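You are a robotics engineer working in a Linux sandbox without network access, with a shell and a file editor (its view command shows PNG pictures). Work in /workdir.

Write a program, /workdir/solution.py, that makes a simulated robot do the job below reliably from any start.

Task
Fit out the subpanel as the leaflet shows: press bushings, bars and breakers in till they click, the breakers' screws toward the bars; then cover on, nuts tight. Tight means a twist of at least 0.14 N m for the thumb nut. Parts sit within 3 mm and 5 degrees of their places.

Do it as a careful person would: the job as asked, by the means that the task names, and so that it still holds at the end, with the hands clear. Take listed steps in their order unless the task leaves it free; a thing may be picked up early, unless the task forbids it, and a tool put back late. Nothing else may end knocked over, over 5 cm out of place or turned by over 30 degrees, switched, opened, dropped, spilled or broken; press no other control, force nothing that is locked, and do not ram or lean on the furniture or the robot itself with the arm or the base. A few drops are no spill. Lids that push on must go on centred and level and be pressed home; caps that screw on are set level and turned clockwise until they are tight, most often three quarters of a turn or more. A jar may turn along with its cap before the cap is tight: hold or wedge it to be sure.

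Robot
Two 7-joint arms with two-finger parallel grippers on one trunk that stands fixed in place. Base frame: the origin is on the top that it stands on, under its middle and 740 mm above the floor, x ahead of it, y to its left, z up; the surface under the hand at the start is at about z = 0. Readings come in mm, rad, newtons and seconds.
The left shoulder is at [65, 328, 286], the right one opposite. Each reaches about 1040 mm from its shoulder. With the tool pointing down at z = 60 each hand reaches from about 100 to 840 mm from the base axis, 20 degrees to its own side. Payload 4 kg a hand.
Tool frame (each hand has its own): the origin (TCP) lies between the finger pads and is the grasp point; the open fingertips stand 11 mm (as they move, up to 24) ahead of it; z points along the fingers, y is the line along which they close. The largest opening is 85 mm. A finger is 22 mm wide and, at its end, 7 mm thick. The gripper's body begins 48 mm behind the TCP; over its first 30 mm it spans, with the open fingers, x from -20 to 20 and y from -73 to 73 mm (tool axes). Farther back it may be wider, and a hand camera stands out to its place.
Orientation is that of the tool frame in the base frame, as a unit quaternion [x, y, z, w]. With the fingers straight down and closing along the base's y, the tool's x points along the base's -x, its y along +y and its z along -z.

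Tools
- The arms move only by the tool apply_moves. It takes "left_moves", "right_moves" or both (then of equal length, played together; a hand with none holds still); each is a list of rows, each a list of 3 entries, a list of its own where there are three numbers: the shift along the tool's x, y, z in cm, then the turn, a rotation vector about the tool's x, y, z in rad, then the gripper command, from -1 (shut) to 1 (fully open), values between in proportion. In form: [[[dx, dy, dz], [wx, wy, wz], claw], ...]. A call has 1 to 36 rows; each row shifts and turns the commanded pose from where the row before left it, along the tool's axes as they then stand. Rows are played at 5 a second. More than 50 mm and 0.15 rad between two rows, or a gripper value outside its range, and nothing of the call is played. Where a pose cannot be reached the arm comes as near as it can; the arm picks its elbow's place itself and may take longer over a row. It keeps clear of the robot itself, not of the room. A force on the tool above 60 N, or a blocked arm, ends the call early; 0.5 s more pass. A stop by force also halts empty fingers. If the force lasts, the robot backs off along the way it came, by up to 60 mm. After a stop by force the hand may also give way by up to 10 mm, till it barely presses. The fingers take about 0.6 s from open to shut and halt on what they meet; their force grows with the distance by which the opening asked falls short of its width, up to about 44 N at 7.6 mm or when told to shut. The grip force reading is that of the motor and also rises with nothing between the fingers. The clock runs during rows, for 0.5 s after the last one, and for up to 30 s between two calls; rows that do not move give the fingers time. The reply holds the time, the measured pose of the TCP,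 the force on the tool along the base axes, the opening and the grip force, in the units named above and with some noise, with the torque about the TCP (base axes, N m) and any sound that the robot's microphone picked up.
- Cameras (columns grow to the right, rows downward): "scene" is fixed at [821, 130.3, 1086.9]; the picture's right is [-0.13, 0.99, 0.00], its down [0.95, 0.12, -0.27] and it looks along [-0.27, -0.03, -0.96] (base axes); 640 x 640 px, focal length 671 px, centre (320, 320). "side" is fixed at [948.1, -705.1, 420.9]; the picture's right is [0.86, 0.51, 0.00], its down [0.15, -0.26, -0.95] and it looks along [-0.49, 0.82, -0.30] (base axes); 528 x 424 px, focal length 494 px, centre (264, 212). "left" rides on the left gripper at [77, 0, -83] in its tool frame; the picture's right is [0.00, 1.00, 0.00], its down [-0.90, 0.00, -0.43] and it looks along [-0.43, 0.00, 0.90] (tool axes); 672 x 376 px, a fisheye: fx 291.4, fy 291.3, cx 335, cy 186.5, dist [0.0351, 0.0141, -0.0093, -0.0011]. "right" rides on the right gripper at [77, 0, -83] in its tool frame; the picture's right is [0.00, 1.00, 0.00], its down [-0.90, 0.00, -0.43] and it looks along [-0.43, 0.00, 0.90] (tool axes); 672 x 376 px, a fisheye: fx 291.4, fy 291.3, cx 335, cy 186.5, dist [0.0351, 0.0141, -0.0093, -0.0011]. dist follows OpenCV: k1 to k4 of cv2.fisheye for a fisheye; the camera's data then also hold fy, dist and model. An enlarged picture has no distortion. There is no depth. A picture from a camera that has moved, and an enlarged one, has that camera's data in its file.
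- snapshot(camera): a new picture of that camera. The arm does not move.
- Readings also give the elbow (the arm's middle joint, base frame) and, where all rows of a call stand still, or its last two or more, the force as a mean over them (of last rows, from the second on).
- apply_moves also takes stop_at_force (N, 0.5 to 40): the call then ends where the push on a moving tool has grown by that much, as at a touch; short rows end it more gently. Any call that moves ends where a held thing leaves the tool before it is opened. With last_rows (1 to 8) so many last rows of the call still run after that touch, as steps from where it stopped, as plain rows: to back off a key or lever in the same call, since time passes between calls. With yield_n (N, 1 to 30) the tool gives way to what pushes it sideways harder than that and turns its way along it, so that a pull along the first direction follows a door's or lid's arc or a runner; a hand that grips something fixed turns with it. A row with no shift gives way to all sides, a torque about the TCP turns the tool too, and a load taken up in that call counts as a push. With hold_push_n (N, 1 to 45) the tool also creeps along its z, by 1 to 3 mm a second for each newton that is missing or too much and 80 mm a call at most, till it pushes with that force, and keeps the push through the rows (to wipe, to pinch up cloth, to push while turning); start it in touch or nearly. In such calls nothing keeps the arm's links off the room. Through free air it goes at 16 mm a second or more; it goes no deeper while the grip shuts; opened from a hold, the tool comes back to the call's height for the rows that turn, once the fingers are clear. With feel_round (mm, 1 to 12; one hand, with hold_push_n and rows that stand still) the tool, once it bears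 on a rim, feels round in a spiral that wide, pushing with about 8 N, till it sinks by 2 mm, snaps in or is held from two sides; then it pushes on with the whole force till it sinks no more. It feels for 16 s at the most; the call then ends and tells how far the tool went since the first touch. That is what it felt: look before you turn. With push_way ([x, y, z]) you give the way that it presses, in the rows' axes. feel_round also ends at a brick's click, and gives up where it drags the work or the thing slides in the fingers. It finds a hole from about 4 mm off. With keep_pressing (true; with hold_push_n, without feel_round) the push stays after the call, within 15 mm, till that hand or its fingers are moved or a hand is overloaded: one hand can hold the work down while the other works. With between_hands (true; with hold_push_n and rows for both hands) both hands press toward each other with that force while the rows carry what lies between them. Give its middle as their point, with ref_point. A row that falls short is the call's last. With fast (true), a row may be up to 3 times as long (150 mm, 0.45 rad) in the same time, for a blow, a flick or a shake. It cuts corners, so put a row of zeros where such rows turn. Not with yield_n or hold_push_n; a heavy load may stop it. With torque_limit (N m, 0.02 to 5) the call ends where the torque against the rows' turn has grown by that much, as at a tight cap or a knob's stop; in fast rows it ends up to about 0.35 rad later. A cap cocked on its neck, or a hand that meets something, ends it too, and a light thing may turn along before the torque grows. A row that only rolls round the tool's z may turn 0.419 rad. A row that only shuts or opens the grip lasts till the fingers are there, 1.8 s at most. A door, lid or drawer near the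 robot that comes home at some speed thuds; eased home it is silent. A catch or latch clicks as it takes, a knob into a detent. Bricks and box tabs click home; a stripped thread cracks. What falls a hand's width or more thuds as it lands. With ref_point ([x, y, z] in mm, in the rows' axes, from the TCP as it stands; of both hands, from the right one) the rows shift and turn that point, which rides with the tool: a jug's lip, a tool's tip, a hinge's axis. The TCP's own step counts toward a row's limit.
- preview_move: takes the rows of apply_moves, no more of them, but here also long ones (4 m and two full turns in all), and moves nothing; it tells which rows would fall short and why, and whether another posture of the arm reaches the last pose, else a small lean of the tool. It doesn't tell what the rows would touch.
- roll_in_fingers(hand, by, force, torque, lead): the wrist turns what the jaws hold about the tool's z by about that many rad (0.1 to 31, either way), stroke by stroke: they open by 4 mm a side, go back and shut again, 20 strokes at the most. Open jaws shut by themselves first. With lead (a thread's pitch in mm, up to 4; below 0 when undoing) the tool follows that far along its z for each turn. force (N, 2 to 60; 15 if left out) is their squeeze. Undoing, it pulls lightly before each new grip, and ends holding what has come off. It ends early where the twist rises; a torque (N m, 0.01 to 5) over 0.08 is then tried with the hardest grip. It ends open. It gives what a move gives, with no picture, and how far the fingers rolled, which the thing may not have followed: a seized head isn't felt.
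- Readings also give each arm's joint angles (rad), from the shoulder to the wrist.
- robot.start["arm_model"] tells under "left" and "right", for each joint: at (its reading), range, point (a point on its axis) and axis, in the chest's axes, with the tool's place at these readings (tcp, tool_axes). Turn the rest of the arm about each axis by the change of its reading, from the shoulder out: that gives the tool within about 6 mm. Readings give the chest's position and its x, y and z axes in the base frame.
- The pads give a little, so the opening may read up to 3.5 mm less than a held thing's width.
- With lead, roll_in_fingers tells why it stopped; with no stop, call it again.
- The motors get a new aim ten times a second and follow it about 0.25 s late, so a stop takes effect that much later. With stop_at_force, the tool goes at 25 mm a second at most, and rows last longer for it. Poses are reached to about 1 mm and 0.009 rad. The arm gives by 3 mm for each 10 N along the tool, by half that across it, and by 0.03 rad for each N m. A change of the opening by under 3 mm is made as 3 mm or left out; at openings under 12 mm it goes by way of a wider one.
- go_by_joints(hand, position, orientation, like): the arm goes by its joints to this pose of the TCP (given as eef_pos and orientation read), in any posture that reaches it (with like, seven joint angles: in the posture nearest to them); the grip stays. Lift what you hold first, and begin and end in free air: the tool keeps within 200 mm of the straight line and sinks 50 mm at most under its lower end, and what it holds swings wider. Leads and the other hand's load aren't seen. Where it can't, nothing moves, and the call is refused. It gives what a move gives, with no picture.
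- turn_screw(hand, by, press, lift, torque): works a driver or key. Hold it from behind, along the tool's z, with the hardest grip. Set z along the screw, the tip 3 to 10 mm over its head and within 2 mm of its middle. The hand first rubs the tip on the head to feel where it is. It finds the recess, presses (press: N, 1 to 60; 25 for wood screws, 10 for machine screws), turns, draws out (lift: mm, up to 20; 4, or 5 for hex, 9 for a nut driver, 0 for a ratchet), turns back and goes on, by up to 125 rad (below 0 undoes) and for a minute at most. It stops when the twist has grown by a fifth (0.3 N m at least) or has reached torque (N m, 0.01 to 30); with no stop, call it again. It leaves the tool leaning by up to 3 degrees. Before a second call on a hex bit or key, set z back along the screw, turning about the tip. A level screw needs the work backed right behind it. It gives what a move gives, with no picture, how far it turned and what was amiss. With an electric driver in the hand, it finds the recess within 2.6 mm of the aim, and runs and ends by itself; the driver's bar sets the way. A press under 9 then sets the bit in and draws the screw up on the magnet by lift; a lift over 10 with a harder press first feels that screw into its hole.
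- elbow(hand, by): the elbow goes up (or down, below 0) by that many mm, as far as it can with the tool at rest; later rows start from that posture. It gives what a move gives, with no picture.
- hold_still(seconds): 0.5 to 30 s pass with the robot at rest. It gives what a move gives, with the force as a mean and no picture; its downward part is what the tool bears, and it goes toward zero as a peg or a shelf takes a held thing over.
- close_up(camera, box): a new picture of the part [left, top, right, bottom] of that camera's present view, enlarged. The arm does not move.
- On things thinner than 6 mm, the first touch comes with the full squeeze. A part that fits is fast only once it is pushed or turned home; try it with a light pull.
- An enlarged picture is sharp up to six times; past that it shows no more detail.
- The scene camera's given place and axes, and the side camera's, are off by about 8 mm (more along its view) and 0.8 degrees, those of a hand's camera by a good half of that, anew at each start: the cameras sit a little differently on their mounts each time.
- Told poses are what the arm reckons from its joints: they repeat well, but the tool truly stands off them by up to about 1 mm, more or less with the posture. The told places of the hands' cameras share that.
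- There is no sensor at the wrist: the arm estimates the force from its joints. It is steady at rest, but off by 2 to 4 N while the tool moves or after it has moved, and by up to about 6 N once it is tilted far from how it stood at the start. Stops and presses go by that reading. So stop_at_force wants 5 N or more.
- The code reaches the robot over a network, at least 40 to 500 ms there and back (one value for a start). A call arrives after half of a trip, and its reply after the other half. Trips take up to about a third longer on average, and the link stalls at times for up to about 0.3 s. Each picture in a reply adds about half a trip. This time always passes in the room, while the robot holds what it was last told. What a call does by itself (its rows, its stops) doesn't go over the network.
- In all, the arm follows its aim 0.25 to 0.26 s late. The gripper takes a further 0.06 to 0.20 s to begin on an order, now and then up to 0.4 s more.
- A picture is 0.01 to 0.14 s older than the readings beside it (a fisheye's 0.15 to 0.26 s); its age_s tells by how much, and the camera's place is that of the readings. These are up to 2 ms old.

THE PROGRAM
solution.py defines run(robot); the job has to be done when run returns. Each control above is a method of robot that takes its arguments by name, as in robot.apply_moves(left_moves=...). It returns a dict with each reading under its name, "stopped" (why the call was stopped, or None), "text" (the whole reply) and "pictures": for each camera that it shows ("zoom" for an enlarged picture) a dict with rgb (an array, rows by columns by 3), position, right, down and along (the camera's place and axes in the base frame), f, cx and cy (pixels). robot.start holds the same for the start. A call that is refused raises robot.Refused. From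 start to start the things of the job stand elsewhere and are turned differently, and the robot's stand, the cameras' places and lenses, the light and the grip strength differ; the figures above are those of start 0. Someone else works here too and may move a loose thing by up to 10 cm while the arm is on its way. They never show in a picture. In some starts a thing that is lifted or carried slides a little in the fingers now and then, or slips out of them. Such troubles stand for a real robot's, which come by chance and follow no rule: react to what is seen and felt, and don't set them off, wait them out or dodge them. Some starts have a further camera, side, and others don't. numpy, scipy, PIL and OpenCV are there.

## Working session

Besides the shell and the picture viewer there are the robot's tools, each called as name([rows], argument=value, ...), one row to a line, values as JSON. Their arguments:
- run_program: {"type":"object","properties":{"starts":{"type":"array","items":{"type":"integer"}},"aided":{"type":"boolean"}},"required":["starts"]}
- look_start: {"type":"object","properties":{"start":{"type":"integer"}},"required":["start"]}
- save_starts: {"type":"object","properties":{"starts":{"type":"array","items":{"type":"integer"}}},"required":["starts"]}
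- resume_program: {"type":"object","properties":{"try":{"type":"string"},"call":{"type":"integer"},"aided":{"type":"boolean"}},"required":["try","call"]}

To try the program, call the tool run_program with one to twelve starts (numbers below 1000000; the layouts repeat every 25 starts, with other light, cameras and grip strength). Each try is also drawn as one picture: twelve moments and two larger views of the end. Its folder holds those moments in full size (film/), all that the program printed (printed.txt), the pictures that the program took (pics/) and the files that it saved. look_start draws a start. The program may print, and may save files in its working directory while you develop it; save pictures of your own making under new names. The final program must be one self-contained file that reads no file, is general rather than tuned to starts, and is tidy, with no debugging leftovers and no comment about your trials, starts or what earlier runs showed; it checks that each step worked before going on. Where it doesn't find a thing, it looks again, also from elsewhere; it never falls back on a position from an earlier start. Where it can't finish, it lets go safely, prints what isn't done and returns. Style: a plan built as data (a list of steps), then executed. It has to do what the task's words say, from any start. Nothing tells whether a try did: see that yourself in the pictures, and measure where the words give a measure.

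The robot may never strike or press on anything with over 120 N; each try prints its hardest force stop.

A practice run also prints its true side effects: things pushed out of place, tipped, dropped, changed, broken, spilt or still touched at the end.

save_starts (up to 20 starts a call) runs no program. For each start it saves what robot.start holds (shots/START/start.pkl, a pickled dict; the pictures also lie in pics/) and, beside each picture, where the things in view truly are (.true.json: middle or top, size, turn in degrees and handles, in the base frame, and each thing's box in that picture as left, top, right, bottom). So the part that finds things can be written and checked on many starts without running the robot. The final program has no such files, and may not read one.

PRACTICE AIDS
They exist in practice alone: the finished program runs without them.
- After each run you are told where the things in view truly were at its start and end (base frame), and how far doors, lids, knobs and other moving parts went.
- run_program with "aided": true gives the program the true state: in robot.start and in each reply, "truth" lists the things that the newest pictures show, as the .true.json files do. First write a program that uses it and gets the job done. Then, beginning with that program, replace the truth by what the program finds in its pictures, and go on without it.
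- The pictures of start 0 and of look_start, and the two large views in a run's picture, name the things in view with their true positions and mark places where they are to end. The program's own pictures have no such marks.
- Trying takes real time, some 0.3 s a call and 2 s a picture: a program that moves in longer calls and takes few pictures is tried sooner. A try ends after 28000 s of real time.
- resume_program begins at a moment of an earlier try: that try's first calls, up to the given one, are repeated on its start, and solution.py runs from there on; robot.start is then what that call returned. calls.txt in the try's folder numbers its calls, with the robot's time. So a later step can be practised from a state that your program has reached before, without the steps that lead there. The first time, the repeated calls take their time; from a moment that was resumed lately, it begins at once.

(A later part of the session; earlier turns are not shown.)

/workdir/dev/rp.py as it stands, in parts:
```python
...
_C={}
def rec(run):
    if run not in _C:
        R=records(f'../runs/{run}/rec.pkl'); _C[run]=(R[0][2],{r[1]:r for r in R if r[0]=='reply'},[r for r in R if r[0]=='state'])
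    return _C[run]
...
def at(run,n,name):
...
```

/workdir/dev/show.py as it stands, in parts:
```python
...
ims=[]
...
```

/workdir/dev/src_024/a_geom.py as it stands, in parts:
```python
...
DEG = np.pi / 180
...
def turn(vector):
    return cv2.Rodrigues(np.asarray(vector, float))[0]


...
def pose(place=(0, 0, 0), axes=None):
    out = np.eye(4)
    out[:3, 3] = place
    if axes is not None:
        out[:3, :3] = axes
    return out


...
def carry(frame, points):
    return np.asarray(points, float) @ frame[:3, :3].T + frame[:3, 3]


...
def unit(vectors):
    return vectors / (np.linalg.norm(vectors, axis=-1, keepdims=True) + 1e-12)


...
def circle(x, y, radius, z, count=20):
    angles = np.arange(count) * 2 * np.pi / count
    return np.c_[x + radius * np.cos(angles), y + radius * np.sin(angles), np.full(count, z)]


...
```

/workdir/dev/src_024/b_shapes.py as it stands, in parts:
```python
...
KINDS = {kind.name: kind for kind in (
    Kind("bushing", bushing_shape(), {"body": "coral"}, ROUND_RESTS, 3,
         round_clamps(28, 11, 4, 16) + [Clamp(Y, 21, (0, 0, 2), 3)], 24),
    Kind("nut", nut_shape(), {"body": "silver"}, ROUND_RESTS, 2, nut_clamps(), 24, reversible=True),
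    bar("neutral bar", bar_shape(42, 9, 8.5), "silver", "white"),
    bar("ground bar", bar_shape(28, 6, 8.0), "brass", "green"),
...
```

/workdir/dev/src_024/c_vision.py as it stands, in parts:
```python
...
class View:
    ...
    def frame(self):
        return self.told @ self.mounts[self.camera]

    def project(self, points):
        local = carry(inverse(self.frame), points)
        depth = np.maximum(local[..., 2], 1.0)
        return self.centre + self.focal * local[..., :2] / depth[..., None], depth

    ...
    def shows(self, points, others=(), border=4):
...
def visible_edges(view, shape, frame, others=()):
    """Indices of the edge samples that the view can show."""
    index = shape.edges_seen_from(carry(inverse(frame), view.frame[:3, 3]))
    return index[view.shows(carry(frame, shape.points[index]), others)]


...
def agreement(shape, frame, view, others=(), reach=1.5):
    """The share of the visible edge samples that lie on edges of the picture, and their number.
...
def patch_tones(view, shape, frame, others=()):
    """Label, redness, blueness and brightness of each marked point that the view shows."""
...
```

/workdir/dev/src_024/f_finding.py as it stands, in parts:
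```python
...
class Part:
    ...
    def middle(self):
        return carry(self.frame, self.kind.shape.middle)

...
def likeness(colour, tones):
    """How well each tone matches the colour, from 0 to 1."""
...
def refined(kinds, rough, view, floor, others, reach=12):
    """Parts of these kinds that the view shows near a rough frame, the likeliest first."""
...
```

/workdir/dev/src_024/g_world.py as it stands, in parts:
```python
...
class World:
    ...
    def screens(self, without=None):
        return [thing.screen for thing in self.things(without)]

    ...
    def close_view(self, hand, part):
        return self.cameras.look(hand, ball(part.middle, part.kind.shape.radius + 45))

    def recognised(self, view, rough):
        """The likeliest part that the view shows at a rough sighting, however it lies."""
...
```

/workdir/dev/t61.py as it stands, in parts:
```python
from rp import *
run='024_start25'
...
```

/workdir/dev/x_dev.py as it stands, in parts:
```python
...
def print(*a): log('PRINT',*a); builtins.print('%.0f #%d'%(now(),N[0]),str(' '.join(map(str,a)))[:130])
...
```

```bash
cd /workdir/dev; sed -n 1,165p src/c_vision.py; sed -n 1,75p src/b_shapes.py
```

```text
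# ---------------------------------------------------------------- fitting shapes to pictures

WINDOW = 45.0


def told_frame(picture):
    return pose(picture["position"], turn(turn_of(np.c_[picture["right"], picture["down"], picture["along"]])))


class View:
    """One pinhole picture.  `mounts` holds the correction of each camera's told place."""

    def __init__(self, camera, picture, mounts, screens=()):
        self.camera, self.mounts, self.screens = camera, mounts, list(screens)
        self.told = told_frame(picture)
        self.focal, self.centre = float(picture["f"]), np.array([picture["cx"], picture["cy"]], float) - 0.5
        self.rgb = picture["rgb"]
        self.size = np.array(self.rgb.shape[1::-1])
        self.tones = cv2.GaussianBlur(np.log(self.rgb.astype(np.float32) + 40), (0, 0), 0.8)
        self.brightness = np.log(np.percentile(self.rgb[::4, ::4].mean(2), 70) + 10)
        self.unexplained = np.ones(self.rgb.shape[:2], np.uint8)

    @property
    def frame(self):
        return self.told @ self.mounts[self.camera]

    def project(self, points):
        local = carry(inverse(self.frame), points)
        depth = np.maximum(local[..., 2], 1.0)
        return self.centre + self.focal * local[..., :2] / depth[..., None], depth

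    def point_at(self, pixel, height):
        eye, ray = self.frame[:3, 3], self.frame[:3, :3] @ np.r_[pixel - self.centre, self.focal]
        return eye + ray * (height - eye[2]) / ray[2]

    def pass_over(self, things):
        """Keeps searches from being drawn to the edges of these things."""
        self.unexplained[:] = 1
        for shape, frame, _ in things:
            pixels, depth = self.project(carry(frame, shape.corners))
            if depth.min() > 20:
                hull = cv2.convexHull(np.round(pixels).astype(np.int32))
                cv2.fillConvexPoly(self.unexplained, hull, 0)
                cv2.polylines(self.unexplained, [hull], True, 0, int(4 * self.focal / depth.mean()) + 1)

    def shows(self, points, others=(), border=4):
        pixels, _ = self.project(points)
        seen = ((pixels > border) & (pixels < self.size - 1 - border)).all(1)
        eye = self.frame[:3, 3]
        for shape, frame, margin in self.screens + list(others):
            index = np.flatnonzero(seen)
            seen[index] = ~shape.hides(frame, eye, points[index], margin)
        return seen


def sample(image, pixels):
    grid = pixels.reshape(len(pixels), -1, 2).astype(np.float32)
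    values = cv2.remap(image, grid, None, cv2.INTER_LINEAR, borderMode=cv2.BORDER_REPLICATE)
    return values.reshape(pixels.shape[:-1] + image.shape[2:])


def differences(earlier, later):
    """By how much two pictures of a fixed camera differ beyond noise, a slight shift and soft shadows."""
    tones = later.tones - cv2.GaussianBlur(later.tones - earlier.tones, (0, 0), 5)
    excess = np.maximum(tones - cv2.dilate(earlier.tones, None), cv2.erode(earlier.tones, None) - tones).max(2)
    return cv2.dilate(np.maximum(excess - 0.04, 0), np.ones((5, 5)))


def visible_edges(view, shape, frame, others=()):
    """Indices of the edge samples that the view can show."""
    index = shape.edges_seen_from(carry(inverse(frame), view.frame[:3, 3]))
    return index[view.shows(carry(frame, shape.points[index]), others)]


def match_edges(view, shape, frame, index, reach):
    """Looks across each sample for the picture's edge, `reach` mm at most to either side.

    Gives the points, the direction in which each is measured, its offset in mm and its strength.
    """
    points = carry(frame, shape.points[index])
    pixels, depth = view.project(points)
    along = unit(view.project(points + 0.1 * shape.tangents[index] @ frame[:3, :3].T)[0] - pixels)
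    across = along[:, ::-1] * [-1, 1]
    scale = view.focal / np.median(depth)
    span = max(reach * scale, 1.5)
    steps = np.arange(-int(span) - 3, int(span) + 4)
    width = max(1.0, 0.7 * scale) * np.array([-1, 0, 1])
    grid = (pixels[:, None, None] + steps[:, None, None] * across[:, None, None]
            + width[:, None] * along[:, None, None])
    profile = sample(view.tones, grid).mean(2)
    slope = np.linalg.norm(profile[:, 2:] - profile[:, :-2], axis=2)
    before, middle, after = slope[:, :-2], slope[:, 1:-1], slope[:, 2:]
    offsets = steps[2:-2] + np.clip((after - before) / (4 * middle - 2 * after - 2 * before + 1e-6), -0.5, 0.5)
    strength = np.where((middle >= before) & (middle > after), middle ** 2 / (middle ** 2 + 0.08 ** 2), 0)
    best = np.arange(len(index)), (strength * np.exp(-2 * (offsets / span) ** 2)).argmax(1)
    local = np.c_[across, -(across * (pixels - view.centre)).sum(1) / view.focal]
    return points, local @ view.frame[:3, :3].T, offsets[best] * depth / view.focal, strength[best]


def weights(offsets, strength, reach):
    return strength / (1 + (offsets / (0.4 * reach)) ** 2) ** 2


def nudged(frame, pivot, step):
    return pose(pivot + step[:3]) @ spin(step[3:]) @ pose(-pivot) @ frame


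def fit(shape, frame, view, reaches, spread, others=(), expected=None, axes=np.eye(3)):
    """Moves the shape onto the picture's edges.

    `spread` tells how far it may stray from the expected frame, in three shifts and three turns along `axes`.
    """
    expected = frame if expected is None else expected
    basis = np.kron(np.eye(2), axes)
    prior = basis @ np.diag(1 / np.square(spread)) @ basis.T
    for count, reach in enumerate(reaches):
        if count % 3 == 0:
            index = visible_edges(view, shape, frame, others)
        pivot = carry(frame, shape.middle)
        normal = prior.copy()
        swing = cv2.Rodrigues(expected[:3, :3] @ frame[:3, :3].T)[0].ravel()
        pull = prior @ np.r_[carry(expected, shape.middle) - pivot, swing]
        if len(index) > 3:
            points, ways, offsets, strength = match_edges(view, shape, frame, index, reach)
            rates = np.c_[ways, np.cross(points - pivot, ways)]
            weighted = rates * weights(offsets, strength, reach)[:, None] / (0.4 + 0.3 * reach) ** 2
            normal += weighted.T @ rates
            pull += weighted.T @ offsets
        frame = nudged(frame, pivot, np.linalg.solve(normal, pull))
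    return frame


def agreement(shape, frame, view, others=(), reach=1.5):
    """The share of the visible edge samples that lie on edges of the picture, and their number.

    Samples on the silhouette count double.
    """
    index = visible_edges(view, shape, frame, others)
    if len(index) <= 3:
        return 0.0, 0
    _, _, offsets, strength = match_edges(view, shape, frame, index, reach)
    sight = carry(inverse(frame), view.frame[:3, 3]) - shape.points[index]
    weight = 1 + ((shape.left[index] * sight).sum(1) * (shape.right[index] * sight).sum(1) < 0)
    return weight @ (strength * np.exp(-(1.5 * offsets / reach) ** 2)) / (weight.sum() + 4), len(index)


def edge_maps(view, plane, half, cell):
    """How much each cell of a square in the plane looks like an edge, for twelve directions."""
    steps = np.arange(-half, half + 1) * cell
    grid = np.stack([*np.meshgrid(steps, steps), np.zeros((len(steps), len(steps)))], -1)
    pixels, depth = view.project(carry(plane, grid))
    blurred = cv2.GaussianBlur(view.tones, (0, 0), max(0.3, 0.4 * cell * view.focal / depth[half, half]))
    flat = sample(blurred, pixels)
    dx, dy = cv2.Sobel(flat, -1, 1, 0, scale=0.25), cv2.Sobel(flat, -1, 0, 1, scale=0.25)
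    xx, yy, xy = (dx * dx).sum(2), (dy * dy).sum(2), (dx * dy).sum(2)
    total = xx + yy + 1e-9
    inside = ((pixels > 1) & (pixels < view.size - 2)).all(2)
    strength = total / (total + 0.12 ** 2) * inside * sample(view.unexplained, pixels)
    maps = [strength * ((xx * s * s + yy * c * c - 2 * xy * s * c) / total) ** 5
            for s, c in zip(np.sin(np.arange(12) * np.pi / 12), np.cos(np.arange(12) * np.pi / 12))]
    return [(50 * (each + cv2.dilate(each, np.ones((3, 3))))).astype(np.uint16) for each in maps]


def search(view, shape, guesses, plane, reach, cell, count):
    """Slides each guessed frame over the plane, `reach` mm each way; gives the frames that match best."""
# ---------------------------------------------------------------- the things of the job
# Panel frame: x along the row of slots, y toward the cable holes, z up from the board it stands on.

BOARD_TOP, PITCH, FLOOR, SLOT_FLOOR, RIM = 14.0, 25.4, 6.7, 12.2, 56.0
HOLES = [(x, 68.0) for x in (-75.0, -15.0, 45.0)]
STUDS = [(108.0, 82.0), (-108.0, -82.0)]
SLOTS = [("60 A", 1.5), ("20 A", 3), ("15 A", 4), ("15 A", 5), ("30 A", 6), ("20 A", 7), ("15 A", 8)]
HOLDERS = {"neutral bar": (-30.0, -68.7), "ground bar": (70.0, -68.7)}
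CLEATS = [(-138, -126, -30, 30), (126, 138, -30, 30), (-30, 30, -113, -101), (-30, 30, 101, 113),
          (-331, -323, -120, 80), (-181, -173, -120, 80)]
COVER_REST = pose((-252, -20, 12), turn(Z * np.pi / 2))


def slot_x(number):
    return (number - 4.5) * PITCH


def panel_shape():
    shape = Shape(3.0)
    for x in map(slot_x, range(1, 9)):
        shape.outline(rectangle(x - 5.2, x + 5.2, 13.8, 30.2, SLOT_FLOOR))
        shape.paint("mark", (x - 5, 14, SLOT_FLOOR), (x + 5, 30, SLOT_FLOOR), Z)
        shape.outline(rectangle(x - 9.7, x + 9.7, -8.7, 8.7, SLOT_FLOOR))
    shape.outline(rectangle(-125, 125, -100, 100, RIM)).outline(rectangle(-122, 122, -97, 97, RIM))
    for side in (1, -1):
        shape.block(*sorted((side * 122, side * 125)), -100, 100, 0, RIM, edges=False)
        shape.block(-125, 125, *sorted((side * 97, side * 100)), 0, RIM, edges=False)
    for x, y in STUDS:
        shape.block(x - 7, x + 7, y - 7, y + 7, FLOOR, RIM, foot=False).drum(x, y, 2.5, RIM, 69.5, edges=False)
    for x, y in HOLES:
        shape.outline(circle(x, y, 11, FLOOR))
    return shape.block(-107.5, 107.5, -39.3, 39.3, FLOOR, SLOT_FLOOR, edges=False).block(
        -125, 125, -100, 100, 0, FLOOR, edges=False).done()


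def add_nose(shape, poles, x=0.0, z=0.0):
    """Adds a breaker's nose and toggle; gives their half widths."""
    half, toggle = 12.7 * poles - 0.6, 12.7 * poles - 7.8
    shape.block(x - half, x + half, -21.8, 21.8, z + 43.6, z + 57.9, above=1.4)
    shape.block(x - toggle, x + toggle, 2.2, 10.6, z + 57.9, z + 65.3)
    return half, toggle


def row_shape():
    """What the cover's window shows of the breakers."""
    shape = Shape(1.5)
    for rating, slot in SLOTS:
        add_nose(shape, 2 if rating == "60 A" else 1, slot_x(slot), SLOT_FLOOR)
    return shape.done()


def breaker_shape(poles):
    shape = Shape()
    half, toggle = add_nose(shape, poles)
    shape.block(0.7 - half, half - 0.7, -35, 35, 0, 6.5, below=1.6).block(-half, half, -35.7, 35.7, 6.5, 43.6)
    for x in (np.arange(poles) - (poles - 1) / 2) * PITCH:
        shape.outline(circle(x, -29, 5.2, 44.6, 12))
        shape.outline(rectangle(x - 5.1, x + 5.1, 20, 34.7, -36.2)[:, [0, 2, 1]], -Y)
        shape.paint("metal", (x - 5, -36.2, 20), (x + 5, -36.2, 34), -Y)
        shape.paint("metal", (x - 4.5, -33.5, 44.6), (x + 4.5, -24.5, 44.6), Z)
    shape.paint_box("mark", (-toggle, 2.4, 58), (toggle, 10.8, 65.3))
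    for side in (1, -1):
        shape.paint("body", (side * half, -36, 0), (side * half, 36, 44), side * X)
        shape.paint("body", (-half, side * 12, 58), (half, side * 22, 58), Z)
    return shape.paint("body", (-half, 36, 7), (half, 36, 44), Y).done()


def bar_shape(half, screws, pitch):
    shape = Shape(2.0)
    shape.block(-half, half, -7, 7, 0, 9, below=1.2).block(2.4 - half, half - 2.4, -6.1, 6.1, 9, 20.6)
    for x in (np.arange(screws) - (screws - 1) / 2) * pitch:
        shape.outline(circle(x, 0, 3, 21, 8))
        for side in (1, -1):
            shape.outline(circle(x, 14.5, 2, side * 6.2, 6)[:, [0, 2, 1]], side * Y)
    for side in (1, -1):
```

```bash
cd /workdir/dev; ls ../runs | grep -E '^02[0-4]' | tr '\n' ' '; sed -n '/=== neutral bar/,/=== ground/p' ../runs/024_start26/log.txt | grep -v '^  #' | cut -c1-220 | head -60; cat > t62.py <<'EOF'
# all inspect / discover moments on bars: estimate vs truth
from rp import *
import sys,re
runs=sorted(r for r in os.listdir('../runs') if re.match(sys.argv[1],r))
TN={'neutral bar':'neutral terminal bar','ground bar':'ground terminal bar'}
def truth(run,n,name):
    R=rec(run)[1]
    for k in range(n+1,n+3):
        for t in R.get(k,[0,0,0,{}])[3].get('truth',[]):
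            if t['name']==TN[name]: return t
out=[]
for run in runs:
    try: S=rec(run)[2]
    except Exception as e: continue
    for r in S:
        if r[2] not in('inspect','discover'): continue
        a=r[3][1]
        name=r[4]['loose'][a[1]][0] if a[0]=='part' else a[1]
        if name not in TN: continue
        n=r[1]; t=truth(run,n,name)
        try: j=at(run,n,r[2])
        except Exception as e: print(run,n,'skip',e); continue
        hand,part=j.args
        if not part.score or t is None: continue
        try: view=j.world.close_view(hand,part)
        except AssertionError: continue
        t0=time.process_time(); s=j.world.recognised(view,part)
        e=s.middle-t['centre']; tilt=np.degrees(np.arccos(s.frame[2,2]))
        bad=np.linalg.norm(e)>3.5 or abs(tilt-t['tilt'])>10
        print(run,n,r[2][:3],name[:3],'prior tilt%3.0f'%np.degrees(np.arccos(part.frame[2,2])),'true%3d est%3.0f'%(t['tilt'],tilt),e,'s%.2f cpu%.0f'%(s.score,time.process_time()-t0),'BAD'*bad)
    _C.clear()
EOF
sed -i 's/^from rp import \*/from rp import *\nfrom rp import _C\nimport time/' t62.py; (OMP_NUM_THREADS=1 python t62.py '02[12]' > o1.txt 2>&1 &  OMP_NUM_THREADS=1 python t62.py '02[34]' > o2.txt 2>&1; wait); cat o1.txt o2.txt | grep -c .; cat o1.txt o2.txt | grep -E 'BAD|rror|skip'
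```

```text
020_start0 020_start1 020_start4 020_start5 020_start6 020_start7 021_start10 021_start11 021_start14 021_start15 021_start18 021_start19 021_start2 021_start20 021_start21 021_start3 021_start8 021_start9 022_start14 022_start15 022_start2 022_start20 023_start12 023_start13 023_start14 023_start15 023_start16 023_start17 023_start2 023_start22 023_start23 023_start24 023_start3 023_start9 024_start25 024_start26 024_start27 024_start29 024_start30 024_start31 024_start32 024_start41 024_start45 024_start47 024_start48 024_start49 === neutral bar at 291 s, #137, real 867
@140 survey cpu4 missing ['neutral bar']
      gone neutra [395. 263.  33.] up[-2 -9 -4] yaw174 s0.55
@149 changes cpu0 
@150 discover cpu0 lead neutra [395. 263.  33.] up[-2 -9 -4] yaw174 s0.55 -> neutra [394. 262.  32.] up[-2 -8 -5] yaw175 s0.57*
@149 hunt cpu0 neutral bar:0
@151 retake cpu0 None
@151 next_pick cpu4 left w21 tilt32 cost8.9 neutra [394. 262.  32.] up[-2 -8 -5] yaw175 s0.57
@152 inspect cpu0 neutra [394. 261.  31.] up[-2 -8 -6] yaw175 s0.55 moved [-0.1 -0.1 -0. ] [-4.6  1.2 -1.9]
PRINT neutral bar: the left hand shut to 0.0 mm, not on the neutral bar
=== neutral bar at 335 s, #162, real 956
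@162 survey cpu5 missing ['neutral bar']
@171 changes cpu0 
@172 discover cpu24 lead neutra [394. 261.  31.] up[-2 -8 -6] yaw175 s0.55 -> neutra [399. 260.  38.] up[-4 -8 -5] yaw171 s0.56; neutra [404. 261.  50.] up[-7 -3 -7] yaw30 s0.58*; neutra [395. 259.  27.] up[-1  9 -3] yaw
@171 hunt cpu24 neutral bar:0
@177 retake cpu0 None
@177 next_pick cpu7 left w14 tilt22 cost8.6 neutra [404. 261.  50.] up[-7 -3 -7] yaw30 s0.58
@178 inspect cpu4 neutra [408. 250.  38.] up[ 3  3 -9] yaw-169 s0.68 moved [-1.1 -3.8 16.9] [ -40.8    6.9 -168.2]
@180 inspect cpu0 neutra [407. 249.  38.] up[ 3  2 -9] yaw-169 s0.61 moved [-0.1  1.6 -0.3] [4.7 0.7 0.9]
PRINT neutral bar: the left hand shut to 0.0 mm, not on the neutral bar
=== neutral bar at 423 s, #194, real 1160
@194 survey cpu6 missing ['neutral bar']
@203 changes cpu0 
@204 discover cpu18 lead neutra [407. 249.  38.] up[ 3  2 -9] yaw-169 s0.61 -> neutra [406. 247.  33.] up[  1   3 -10] yaw-175 s0.51; neutra [399. 265.  50.] up[ 7  3 -6] yaw-148 s0.58*; neutra [391. 257.  21.] up[ 0 10 
@203 hunt cpu18 neutral bar:0
@208 retake cpu0 None
@208 next_pick cpu6 left w14 tilt22 cost8.7 neutra [399. 265.  50.] up[ 7  3 -6] yaw-148 s0.58
@209 inspect cpu4 neutra [408. 253.  42.] up[ 4  3 -8] yaw-165 s0.68 moved [ 6.5  2.9 17.7] [ -3.2 -21.4   5.8]
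@211 inspect cpu4 neutra [393. 264.  49.] up[ 7  2 -7] yaw-160 s0.58 moved [-16.3   3.2 -14.3] [ 6.8 17.   1.4]
@213 inspect cpu4 neutra [387. 266.  54.] up[ 9  1 -5] yaw-165 s0.63 moved [-4.3  2.5 -7. ] [ 0.9 16.7  6.7]
PRINT neutral bar: the left hand shut to 0.0 mm, not on the neutral bar
=== neutral bar at 515 s, #225, real 1350
@225 survey cpu6 missing ['neutral bar']
@234 changes cpu0 
@235 discover cpu25 lead neutra [387. 266.  54.] up[ 9  1 -5] yaw-165 s0.63 -> neutra [394. 268.  49.] up[ 7  3 -7] yaw-154 s0.56; neutra [393. 261.  29.] up[ 1  9 -4] yaw-1 s0.52; neutra [394. 265.  47.] up[ 6  3 -8] ya
@241 discover cpu22 lead neutra [391. 259.  21.] up[ 0 10 -1] yaw1 s0.49 -> neutra [398. 267.  46.] up[-6  7 -5] yaw23 s0.51; neutra [394. 260.  26.] up[ 1  9 -3] yaw-1 s0.56; neutra [404. 265.  51.] up[-8  5 -4] yaw34 s
@248 discover cpu21 lead neutra [709. -98.  28.] up[1 3 9] yaw-2 s0.26 -> neutra [725. -69.  61.] up[0 8 6] yaw180 s0.38; neutra [859.  23.  14.] up[ 0 10 -1] yaw-115 s0.51; neutra [733.  14.  25.] up[-3  7 -6] yaw-30 s0
@234 hunt cpu68 neutral bar:0
@253 retake cpu0 None
@253 next_pick cpu4 left w14 tilt18 cost9.1 neutra [394. 265.  47.] up[ 6  3 -8] yaw-159 s0.59
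@257 inspect cpu4 neutra [391. 259.  33.] up[ -2   1 -10] yaw178 s0.64 moved [-0.5  4.8 16.8] [  6.2 -52.3  10.6]
@259 inspect cpu1 neutra [391. 259.  32.] up[ -2   1 -10] yaw179 s0.70 moved [-0.4  0.5  0.8] [ 4.2  1.1 -1.1]
@261 inspect cpu4 neutra [390. 258.  29.] up[ -1   0 -10] yaw-179 s0.67 moved [0.1 2.1 3. ] [ 3.8  5.  -2. ]
@269 hand_over TROUBLE stopped in row 19 (left hand): the held thing left the tool; the commanded pose is now the measured one
PRINT neutral bar: stopped in row 19 (left hand): the held thing left the tool; the commanded pose is now the measured one
=== neutral bar at 688 s, #272, real 1764
@272 survey cpu3 missing []
      new neutra [586.  46.  21.] up[ 0 10 -1] yaw46 s0.62
@281 hunt cpu0 
@281 retake cpu0 None
@281 next_pick cpu6 left w21 tilt4 cost11.1 neutra [586.  46.  21.] up[ 0 10 -1] yaw46 s0.62
@282 inspect cpu1 neutra [586.  44.  21.] up[ 0 10 -1] yaw46 s0.73 moved [ 0.2  0.  -1.4] [-0.1  0.2 -0. ]
@294 examine cpu1 s0.81 neutral bar [1.1 1.2 1.9] [ 1.2 -0.6  0.3]
@307 examine cpu1 s0.86 neutral bar [-0.9 -0.2  0. ] [-0.1  1.   0.2]
@308 measure_panel cpu1 [-0.2 -0.2 -0. ] [-0.3  0.1 -0. ]
@312 lower cpu0 3.8
@314 let_go cpu0 off [-0.8 -0.1 
=== ground bar at 769 s, #317, real 1960
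10
    print(run,n,r[2][:3],name[:3],'prior tilt%3.0f'%np.degrees(np.arccos(part.frame[2,2])),'true%3d est%3.0f'%(t['tilt'],tilt),e,'s%.2f cpu%.0f'%(s.score,time.process_time()-t0),'BAD'*bad)
TypeError: can't multiply sequence by non-int of type 'numpy.bool'
    print(run,n,r[2][:3],name[:3],'prior tilt%3.0f'%np.degrees(np.arccos(part.frame[2,2])),'true%3d est%3.0f'%(t['tilt'],tilt),e,'s%.2f cpu%.0f'%(s.score,time.process_time()-t0),'BAD'*bad)
TypeError: can't multiply sequence by non-int of type 'numpy.bool'
```

```bash
cd /workdir/dev; sed -i "s/'BAD'\*bad/'BAD'*int(bad)/" t62.py; (OMP_NUM_THREADS=1 python t62.py '02[12]' > o1.txt 2>&1 &  OMP_NUM_THREADS=1 python t62.py '02[34]' > o2.txt 2>&1; wait); cat o1.txt o2.txt | grep -c .; cat o1.txt o2.txt | grep -E 'BAD|rror|skip'; echo; cat o1.txt o2.txt | grep 'neu' | grep 'true  0'| grep -v BAD
```

```text
186
021_start15 131 ins neu prior tilt 94 true 94 est 95 [ 2.8 -0.5  5. ] s0.69 cpu0 BAD
021_start21 255 ins gro prior tilt 93 true120 est 94 [ 6.3 10.  -2.3] s0.64 cpu0 BAD
021_start3 137 ins neu prior tilt100 true 94 est 94 [-1.9 -5.3 -0.1] s0.76 cpu0 BAD
022_start14 255 dis neu prior tilt  0 true  0 est  7 [-1.9 -3.1 -1.2] s0.65 cpu0 BAD
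022_start15 50 dis gro prior tilt 26 true  0 est169 [-176.8   76.8   22.8] s0.31 cpu4 BAD
022_start15 79 dis gro prior tilt 73 true  0 est 34 [ 1.2 -2.4  9.8] s0.44 cpu4 BAD
022_start15 262 ins neu prior tilt 94 true 94 est 92 [ 1.2  6.  10.3] s0.70 cpu0 BAD
022_start15 286 dis neu prior tilt 94 true 94 est 94 [ 4.  -3.4  0. ] s0.61 cpu0 BAD
022_start15 363 dis gro prior tilt 18 true 15 est 27 [-67.4 -32.4  16.2] s0.48 cpu4 BAD
022_start15 371 ins gro prior tilt 47 true 15 est118 [-95.5  61.7  10.3] s0.28 cpu3 BAD
022_start15 373 ins gro prior tilt137 true 15 est 25 [-223.4  132.1    2. ] s0.55 cpu4 BAD
022_start15 385 dis gro prior tilt 25 true 15 est 17 [-221.1  133.5    1.6] s0.40 cpu3 BAD
022_start15 393 ins gro prior tilt 94 true 15 est138 [-117.    88.4   14.2] s0.29 cpu4 BAD
022_start15 414 dis gro prior tilt106 true 15 est152 [-120.4   91.    46.1] s0.29 cpu4 BAD
022_start15 420 dis gro prior tilt 25 true 15 est 20 [-219.5  131.4    0.2] s0.57 cpu0 BAD
022_start15 424 dis gro prior tilt 20 true 15 est 17 [-238.1  114.1   23.1] s0.30 cpu3 BAD
022_start15 432 ins gro prior tilt 70 true 15 est164 [-143.2   27.1   46.2] s0.27 cpu4 BAD
022_start15 435 ins gro prior tilt104 true 15 est 77 [-167.    76.5   24.9] s0.28 cpu4 BAD
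022_start15 437 ins gro prior tilt116 true 15 est 31 [-174.    29.2   11.4] s0.25 cpu4 BAD
022_start15 462 dis gro prior tilt 20 true 15 est 26 [-187.2  160.8   -2.1] s0.20 cpu3 BAD
022_start15 469 ins gro prior tilt111 true 15 est165 [-70.5 141.8  10.8] s0.29 cpu3 BAD
022_start15 494 dis gro prior tilt105 true 15 est137 [-155.    52.1   11. ] s0.30 cpu4 BAD
022_start15 501 ins gro prior tilt 90 true 15 est139 [-50.4 121.7  19.6] s0.31 cpu3 BAD
022_start15 503 ins gro prior tilt102 true 15 est 45 [-91.6 107.   21.9] s0.35 cpu3 BAD
022_start15 527 dis gro prior tilt108 true 15 est154 [-75.1 144.6  13.3] s0.47 cpu3 BAD
022_start15 535 ins gro prior tilt 94 true 15 est 94 [-54.8 139.6   1.6] s0.62 cpu0 BAD
022_start15 556 dis gro prior tilt 94 true 15 est153 [-75.6 147.3  12.6] s0.36 cpu3 BAD
022_start15 562 dis gro prior tilt 18 true 15 est 20 [-67.  -18.5   5.5] s0.58 cpu0 BAD
022_start15 577 dis gro prior tilt 20 true 15 est 79 [-56.6  -8.3  -6.3] s0.53 cpu3 BAD
022_start15 583 ins gro prior tilt 12 true 15 est158 [-34.   69.8   9.8] s0.36 cpu3 BAD
022_start15 604 dis gro prior tilt 20 true 15 est136 [-119.   -69.3   -3.9] s0.51 cpu3 BAD
022_start15 610 dis gro prior tilt 14 true 15 est 17 [ 4.4 -2.2 -0.2] s0.59 cpu0 BAD
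022_start15 616 ins gro prior tilt  0 true 15 est 14 [ 8.7  2.7 -0.7] s0.65 cpu0 BAD
022_start2 399 ins neu prior tilt 94 true 94 est 94 [-2.2 -3.   0. ] s0.91 cpu0 BAD
022_start2 494 ins gro prior tilt 94 true 94 est 94 [-3.1 -2.8 -0.2] s0.89 cpu0 BAD
022_start2 533 dis gro prior tilt  0 true  0 est  0 [-2.5 -3.4 -1.9] s0.84 cpu0 BAD
023_start12 170 ins neu prior tilt109 true 94 est 99 [ 0.8 -0.5  4. ] s0.73 cpu0 BAD
023_start13 43 dis neu prior tilt 76 true 94 est104 [ 6.6 -1.1  7.7] s0.56 cpu0 BAD
023_start15 49 dis gro prior tilt 23 true  0 est 11 [-198.2    0.7   16.9] s0.20 cpu3 BAD
023_start15 159 ins neu prior tilt 94 true 94 est 95 [2.5 0.1 3.9] s0.68 cpu0 BAD
023_start22 226 dis gro prior tilt 94 true 94 est 94 [-3.1  2.6 -0.2] s0.73 cpu0 BAD
023_start23 231 dis gro prior tilt 94 true 94 est 94 [ 2.5 -2.9  0.1] s0.87 cpu0 BAD
023_start23 275 dis gro prior tilt 94 true 94 est 94 [ 2.6 -2.7  0. ] s0.88 cpu0 BAD
023_start23 300 ins gro prior tilt 94 true 94 est 98 [ 1.3 -3.4  0.7] s0.88 cpu0 BAD
023_start24 274 dis gro prior tilt 94 true 94 est 84 [2.5 0.2 1. ] s0.79 cpu0 BAD
023_start3 230 dis gro prior tilt  0 true 94 est 94 [1.6 3.2 0.1] s0.77 cpu3 BAD
024_start25 49 dis neu prior tilt118 true  0 est174 [3.8 3.  3.8] s0.67 cpu5 BAD
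024_start25 159 ins neu prior tilt174 true  0 est168 [4.8 2.8 3.3] s0.57 cpu0 BAD
024_start26 44 dis neu prior tilt100 true  0 est 94 [ 0.7 -0.4 -4. ] s0.44 cpu3 BAD
024_start26 114 dis neu prior tilt114 true  0 est114 [2.5 5.  7.9] s0.55 cpu0 BAD
024_start26 150 dis neu prior tilt114 true  0 est122 [1.3 3.6 7. ] s0.57 cpu0 BAD
024_start26 152 ins neu prior tilt122 true  0 est127 [1.  3.3 6.5] s0.55 cpu0 BAD
024_start26 172 dis neu prior tilt127 true  0 est120 [ 7.1  2.9 13.3] s0.56 cpu4 BAD
024_start26 178 ins neu prior tilt133 true  0 est154 [15.9 -7.1 12.7] s0.68 cpu4 BAD
024_start26 180 ins neu prior tilt154 true  0 est156 [15.4 -7.6 13.2] s0.61 cpu0 BAD
024_start26 204 dis neu prior tilt156 true  0 est163 [ 14.  -10.3   8.1] s0.51 cpu4 BAD
024_start26 209 ins neu prior tilt130 true  0 est148 [15.8 -4.4 16.9] s0.68 cpu3 BAD
024_start26 211 ins neu prior tilt148 true  0 est135 [ 1.1  7.1 24.2] s0.58 cpu5 BAD
024_start26 213 ins neu prior tilt135 true  0 est119 [-4.8  9.4 29. ] s0.63 cpu4 BAD
024_start26 235 dis neu prior tilt119 true  0 est135 [ 2.1 11.  23.7] s0.56 cpu4 BAD
024_start26 241 dis neu prior tilt 94 true  0 est117 [ 6.3  9.7 21.4] s0.51 cpu4 BAD
024_start26 248 dis neu prior tilt 19 true  0 est 50 [ 333.2 -325.6   35.8] s0.38 cpu3 BAD
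024_start26 257 ins neu prior tilt139 true  0 est165 [-0.8  1.9  8.1] s0.64 cpu4 BAD
024_start26 259 ins neu prior tilt165 true  0 est168 [-1.   2.2  7.4] s0.70 cpu0 BAD
024_start26 261 ins neu prior tilt168 true  0 est174 [-1.8  0.8  4.4] s0.67 cpu4 BAD
024_start30 242 ins gro prior tilt  0 true  0 est  0 [ 0.3 -3.8 -0.6] s0.82 cpu0 BAD

021_start10 135 ins neu prior tilt  0 true  0 est  0 [-0.4 -1.9 -0.6] s0.78 cpu0 
021_start11 171 ins neu prior tilt  0 true  0 est  0 [ 0.8 -0.5 -0.7] s0.81 cpu0 
021_start20 133 ins neu prior tilt  0 true  0 est  0 [-2.1 -0.9 -0.7] s0.75 cpu0 
022_start14 257 dis neu prior tilt  7 true  0 est  0 [-1.5 -0.6 -2. ] s0.72 cpu0 
022_start14 259 ins neu prior tilt  0 true  0 est  0 [-0.1 -0.4 -2. ] s0.69 cpu0 
022_start14 281 ins neu prior tilt  0 true  0 est  0 [-0.9 -1.9 -0.7] s0.77 cpu0 
022_start20 45 dis neu prior tilt  0 true  0 est  0 [-1.5 -0.9 -0.8] s0.74 cpu1 
022_start20 219 ins neu prior tilt  0 true  0 est  0 [-1.4 -1.7 -0.7] s0.78 cpu0 
023_start9 142 ins neu prior tilt  2 true  0 est  0 [-2.9 -0.5 -0.6] s0.79 cpu0 
024_start31 184 ins neu prior tilt  0 true  0 est  0 [ 2.5 -1.  -0.6] s0.77 cpu0 
024_start32 131 ins neu prior tilt 94 true  0 est  1 [ 2.  -2.6 -0.4] s0.74 cpu4 
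024_start32 133 ins neu prior tilt  1 true  0 est  2 [ 1.4 -2.2 -0.4] s0.78 cpu0 
024_start45 42 dis neu prior tilt  0 true  0 est  9 [-0.6  3.4  0. ] s0.67 cpu1 
024_start45 134 ins neu prior tilt  9 true  0 est  0 [-0.   3.2 -0.7] s0.74 cpu0 
```

```bash
cd /workdir/dev; cat show.py | head -30; grep -n "def " lib.py; sed -n 165,184p src/c_vision.py; grep -n "def patch_tones" -A16 src/c_vision.py; cat > t63.py <<'EOF'
from rp import *
cases=[('024_start25',49,'discover'),('024_start25',159,'inspect'),('024_start26',44,'discover'),('024_start26',152,'inspect'),('024_start26',178,'inspect'),('024_start26',209,'inspect'),('024_start26',259,'inspect'),('024_start32',131,'inspect')]
K=KINDS['neutral bar']; ims=[]
for run,n,name in cases:
    j=at(run,n,name); hand,part=j.args; view=j.world.close_view(hand,part); W=j.world
    t=[t for t in rec(run)[1][n+1][3]['truth'] if t['name'].startswith('neutral')][0]
    f=pose(np.r_[t['centre'][:2],14],turn(Z*t['yaw']*DEG))
    ps=refined([K],f,view,W.floor,W.screens(part),8); s=W.recognised(view,part)
    best=[p for p in ps if p.frame[2,2]>0.99][0]
    print(run,n,'true hyp %.2f'%best.score,best.middle-t['centre'],agreement(K.shape,best.frame,view,(),1.5*K.shape.grain),'chosen %.2f'%s.score,agreement(K.shape,s.frame,view,(),1.5*K.shape.grain))
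    c=view.project(best.middle[None])[0][0]; r=50*view.focal/view.project(best.middle[None])[1][0]
    row=[]
    for p in (None,best,s):
        im=view.rgb.copy()
        if p:
            idx=visible_edges(view,K.shape,p.frame); px,_=view.project(carry(p.frame,K.shape.points[idx]))
            for x,y in px: cv2.circle(im,(int(x),int(y)),2,(255,0,0),-1)
        row.append(np.array(Image.fromarray(im).crop((int(c[0]-r*.55),int(c[1]-r),int(c[0]+r*.55),int(c[1]+r))).resize((220,400))))
    ims.append(np.vstack(row))
Image.fromarray(np.hstack(ims)).save('a.png')
EOF
OMP_NUM_THREADS=1 python t63.py
```

```text
import pickle,sys,numpy as np,cv2
from PIL import Image
D=pickle.load(open(sys.argv[1],'rb'))
names=sys.argv[4:]; n=int(sys.argv[3])
ims=[]
for nm in names:
    d=[d for d in D if d['name']==nm][0]; im=d['pic']['rgb'].copy(); cv2.putText(im,nm,(5,20),0,.6,(255,255,0),2); ims.append(im)
H=max(i.shape[0] for i in ims); W=max(i.shape[1] for i in ims)
rows=(len(ims)+n-1)//n
o=np.zeros((rows*H,n*W,3),np.uint8)
for k,i in enumerate(ims): o[k//n*H:k//n*H+i.shape[0],k%n*W:k%n*W+i.shape[1]]=i
Image.fromarray(o).save(sys.argv[2])
5:def start(i): return pickle.load(open(f'/workdir/shots/{i}/start.pkl','rb'))
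6:def truth(i):
12:def true_panel(i):
16:def draw(v,items,up=1,gam=.7,others=()):
24:def grid(ims,n,out='a.png',scale=1):
30:def records(f):
38:def view_of(d,mounts):
    """Slides each guessed frame over the plane, `reach` mm each way; gives the frames that match best."""
    eye, half, margin = carry(inverse(plane), view.frame[:3, 3]), int(reach / cell), int(1.5 * shape.radius / cell) + 3
    maps, side, peaks = edge_maps(view, plane, half + margin, cell), 2 * half + 1, []
    window = np.ones((2 * min(6, int(0.2 * shape.radius / cell) + 1) + 1,) * 2)

    def flattened(points):
        return (eye + (points - eye) * (eye[2] / (eye[2] - points[:, 2:])))[:, :2] / cell

    for guess in guesses:
        index, local = shape.edges_seen_from(carry(inverse(guess), view.frame[:3, 3])), inverse(plane) @ guess
        index = index[::len(index) // 130 + 1]
        spots = flattened(carry(local, shape.points[index]))
        ways = flattened(carry(local, shape.points[index] + shape.tangents[index])) - spots
        bins = np.round(np.arctan2(ways[:, 1], ways[:, 0]) * 12 / np.pi).astype(int) % 12
        score = np.zeros((side, side), np.uint16)
        for (x, y), way in zip(np.clip(np.round(spots).astype(int) + margin, 0, 2 * margin).tolist(), bins):
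            score += maps[way][y:y + side, x:x + side]
        rows, columns = np.nonzero((score == cv2.dilate(score, window)) & (score > 5 * len(index)))
        for k in np.argsort(score[rows, columns])[:-count - 1:-1]:
            shift = plane[:3, :2] @ [columns[k] - half, rows[k] - half] * cell
272:def patch_tones(view, shape, frame, others=()):
273-    """Label, redness, blueness and brightness of each marked point that the view shows."""
274-    points, normals = carry(frame, shape.patches[:, :3]), shape.patches[:, 3:] @ frame[:3, :3].T
275-    eye = view.frame[:3, 3]
276-    seen = ((unit(eye - points) * normals).sum(1) > 0.25) & view.shows(points, [(shape, frame, 0.0), *others])
277-    if not seen.any():
278-        return shape.labels[seen], np.zeros((0, 3))
279-    red, green, blue = np.log(np.exp(sample(view.tones, view.project(points[seen])[0])) - 30).T
280-    return shape.labels[seen], np.c_[red - green, blue - green, (red + green + blue) / 3 - view.brightness]
024_start25 49 true hyp 0.59 [ 1.3  0.6 -0.1] (np.float64(0.6817519597999037), 356) chosen 0.67 (np.float64(0.7137194646571524), 347)
024_start25 159 true hyp 0.68 [ 2.4  0.5 -0.6] (np.float64(0.7252181333884348), 287) chosen 0.57 (np.float64(0.6067463309467298), 341)
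024_start26 44 true hyp 0.46 [ 0.2 -0.9 -0.6] (np.float64(0.7436721932409818), 369) chosen 0.44 (np.float64(0.49414547316919555), 411)
024_start26 152 true hyp 0.70 [-0.9 -1.3 -0.6] (np.float64(0.8245901167781537), 392) chosen 0.55 (np.float64(0.5892020130681238), 347)
024_start26 178 true hyp 0.66 [-0.   0.5 -0.7] (np.float64(0.8025780022066694), 392) chosen 0.68 (np.float64(0.7252949737655774), 328)
024_start26 209 true hyp 0.67 [-0.3  0.5 -0.7] (np.float64(0.8044239235902855), 392) chosen 0.68 (np.float64(0.7392682645350843), 330)
024_start26 259 true hyp 0.77 [-0.5 -0.6 -0.7] (np.float64(0.8075815035586148), 374) chosen 0.70 (np.float64(0.7432223172396696), 254)
024_start32 131 true hyp 0.76 [ 2.1 -2.5 -0.6] (np.float64(0.8282036529554273), 250) chosen 0.74 (np.float64(0.8345688564936317), 262)
```

View /workdir/dev/a.png

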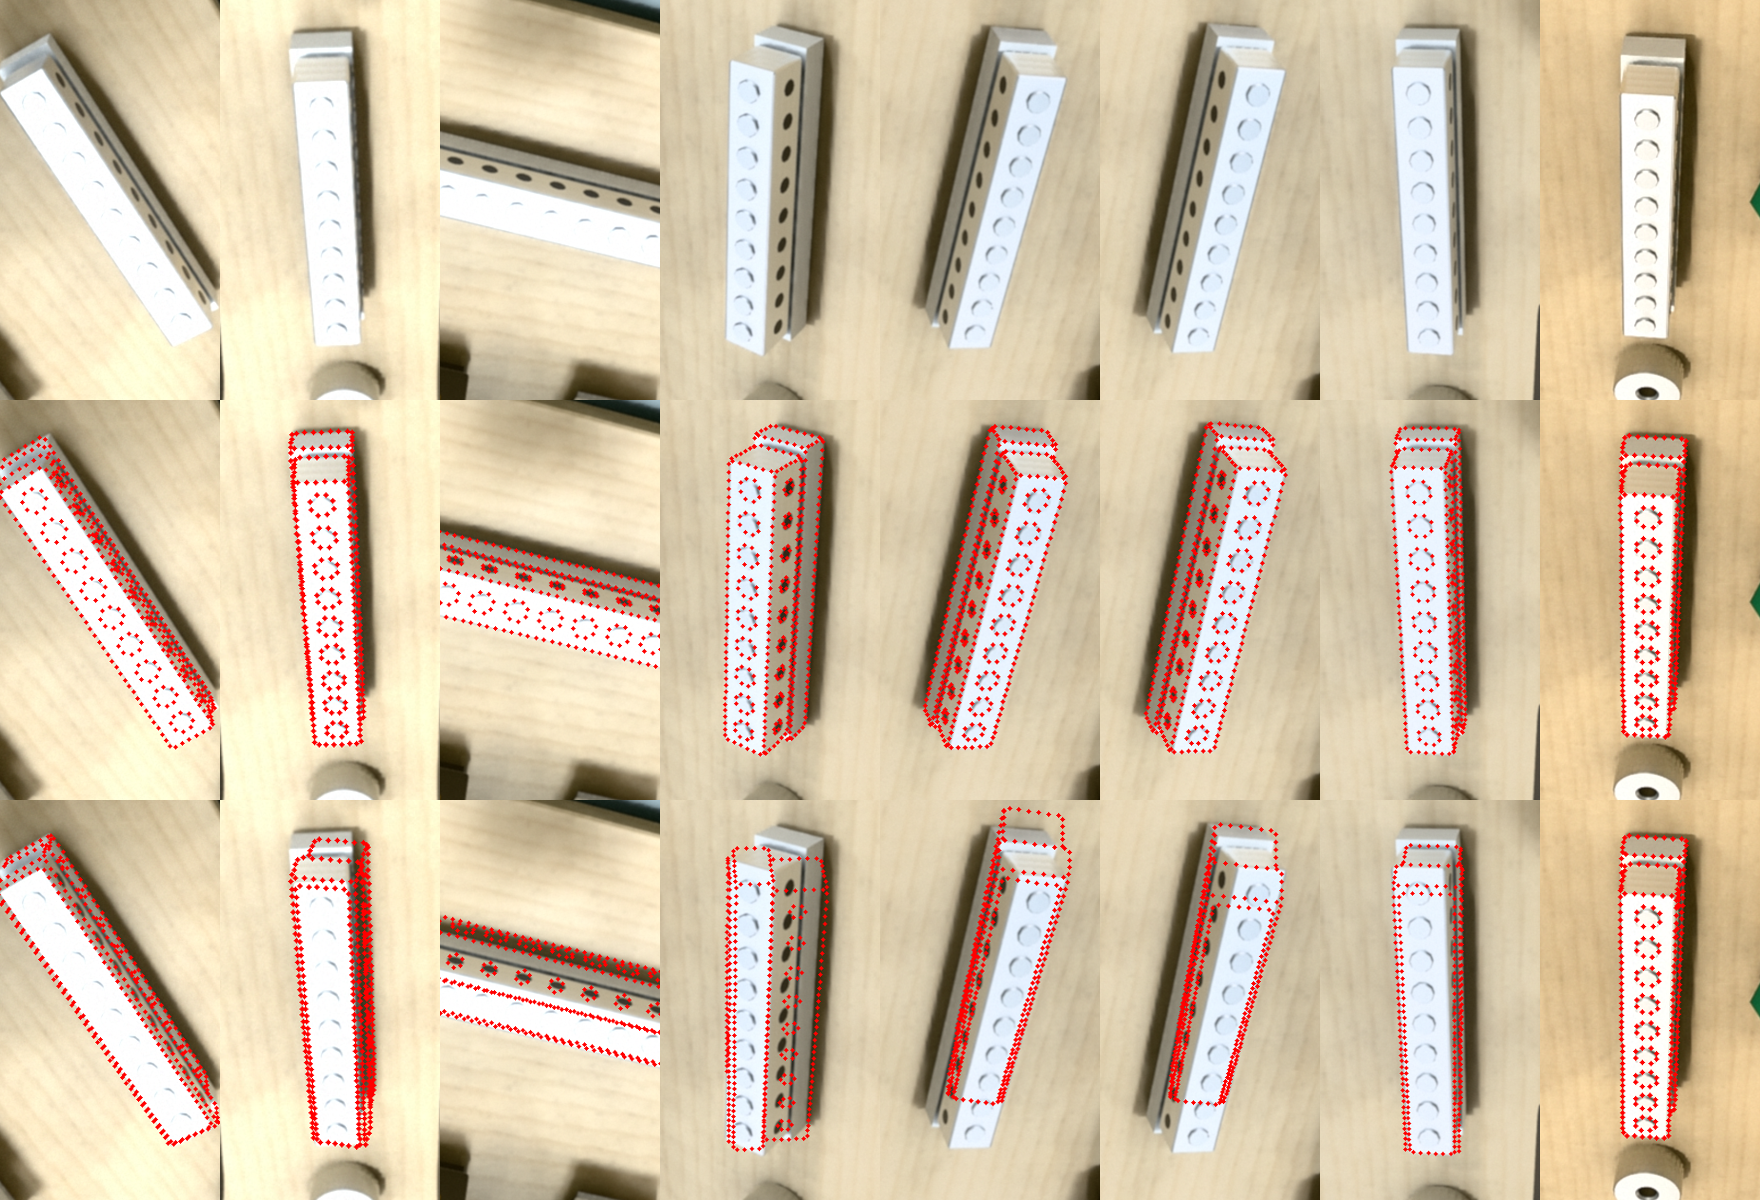

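```bash
cd /workdir/dev; sed -n 1,40p lib.py | cut -c1-200 | head -16; grep -n "def paint" -A14 src/a_geom.py; cat > t64.py <<'EOF'
from rp import *
cases=[('024_start25',49,'discover'),('024_start25',159,'inspect'),('024_start26',44,'discover'),('024_start26',152,'inspect'),('024_start26',178,'inspect'),('024_start26',259,'inspect'),('024_start32',131,'inspect')]
K=KINDS['neutral bar']; ims=[]; np.set_printoptions(precision=2,suppress=True)
for run,n,name in cases:
    j=at(run,n,name); hand,part=j.args; view=j.world.close_view(hand,part); W=j.world
    t=[t for t in rec(run)[1][n+1][3]['truth'] if t['name'].startswith('neutral')][0]
    f=pose(np.r_[t['centre'][:2],14],turn(Z*t['yaw']*DEG))
    ps=refined([K],f,view,W.floor,W.screens(part),8); p=[p for p in ps if p.frame[2,2]>0.99][0]
    sh=K.shape; pts,nr=carry(p.frame,sh.patches[:,:3]),sh.patches[:,3:]@p.frame[:3,:3].T; eye=view.frame[:3,3]
    seen=((unit(eye-pts)*nr).sum(1)>0.25)&view.shows(pts,[(sh,p.frame,0.0)])
    lab,ton=patch_tones(view,sh,p.frame); out=[]
    for l,c in K.colours.items():
        for up in (1,0):
            m=(lab==l)&((nr[seen][:,2]>0.5)==up)
            if m.any(): out.append('%s%s n%d %s like%.2f'%(l,'^'*up,m.sum(),np.median(ton[m],0),likeness(c,ton[m]).mean()))
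    print(run[-2:],n,' | '.join(out))
EOF
OMP_NUM_THREADS=1 python t64.py
```

```text
import glob,pickle,json,sys,time,os
from PIL import Image
for _f in sorted(glob.glob('/workdir/dev/src/*.py')): exec(compile(open(_f).read(),_f,'exec'))
np.set_printoptions(precision=2,suppress=True,linewidth=170)
def start(i): return pickle.load(open(f'/workdir/shots/{i}/start.pkl','rb'))
def truth(i):
    th={}
    for f in sorted(glob.glob(f'/workdir/shots/{i}/pics/*.true.json')):
        for t in json.load(open(f))['things']:
            th.setdefault((t['name'],tuple(t['centre'])),dict(t,cams=[]))['cams'].append(f.split('_')[-1].split('.')[0])
    return list(th.values())
def true_panel(i):
    c=[t for t in truth(i) if 'cover' in t['name']][0]
    for yaw in (c['yaw']-90,c['yaw']+90):
        if 0<yaw%360<180: return pose(c['centre'],turn(Z*yaw*DEG))@pose([252,20,-22])
def draw(v,items,up=1,gam=.7,others=()):
127:    def paint(self, label, low, high, normal):
128-        """Marks a face by four points within it."""
129-        low, high = np.array(low, float), np.array(high, float)
130-        for shares in ((0.25, 0.25, 0.25), (0.25, 0.75, 0.75), (0.75, 0.25, 0.75), (0.75, 0.75, 0.25)):
131-            self._patches.append((label, np.r_[low + shares * (high - low), normal]))
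132-        return self
133-
134:    def paint_box(self, label, low, high):
135-        for axis, (side, corner) in product(range(3), ((-1, low), (1, high))):
136-            flat = np.arange(3) == axis
137-            self.paint(label, np.where(flat, corner, low), np.where(flat, corner, high), side * flat)
138-        return self
139-
140-    def loft(self, rings, edges=True, foot=True):
141-        """A convex solid through level rings, listed from the bottom up."""
142-        rings = np.array(rings)
143-        ahead = np.roll(rings, -1, 1)
144-        sides = unit(np.cross((ahead - rings)[:-1], rings[1:] - rings[:-1]))
145-        count = rings.shape[1]
146-        normals = np.r_[sides.reshape(-1, 3), [-Z, Z]]
147-        points = np.r_[rings[:-1].reshape(-1, 3), rings[[0, -1], 0]]
148-        self.solids.append(np.c_[normals, (normals * points).sum(1)])
25 49 body^ n8 [-0.   -0.    0.17] like1.00
25 159 body^ n8 [-0.   -0.    0.13] like1.00 | body n4 [ 0.02 -0.07 -0.  ] like1.00 | mark n4 [ 0.01 -0.05 -0.12] like0.90
26 44 body^ n8 [-0.   0.   0.1] like1.00 | body n4 [ 0.06 -0.15 -0.36] like0.93 | mark n4 [ 0.03 -0.11 -0.44] like0.28
26 152 body^ n8 [-0.04  0.03  0.17] like1.00 | body n8 [ 0.04 -0.12 -0.13] like0.95 | mark n8 [ 0.02 -0.09 -0.26] like0.61
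26 178 body^ n8 [-0.04  0.04  0.17] like1.00 | body n8 [ 0.03 -0.11 -0.08] like0.94 | mark n8 [ 0.03 -0.09 -0.28] like0.59
26 259 body^ n8 [-0.04  0.04  0.2 ] like1.00 | body n4 [-0.   -0.04  0.02] like1.00 | mark n4 [ 0.01 -0.06 -0.1 ] like0.93
32 131 body^ n8 [ 0.   -0.01  0.3 ] like1.00 | body n4 [ 0.11 -0.2  -0.02] like0.66 | mark n4 [ 0.07 -0.15 -0.09] like0.88
```

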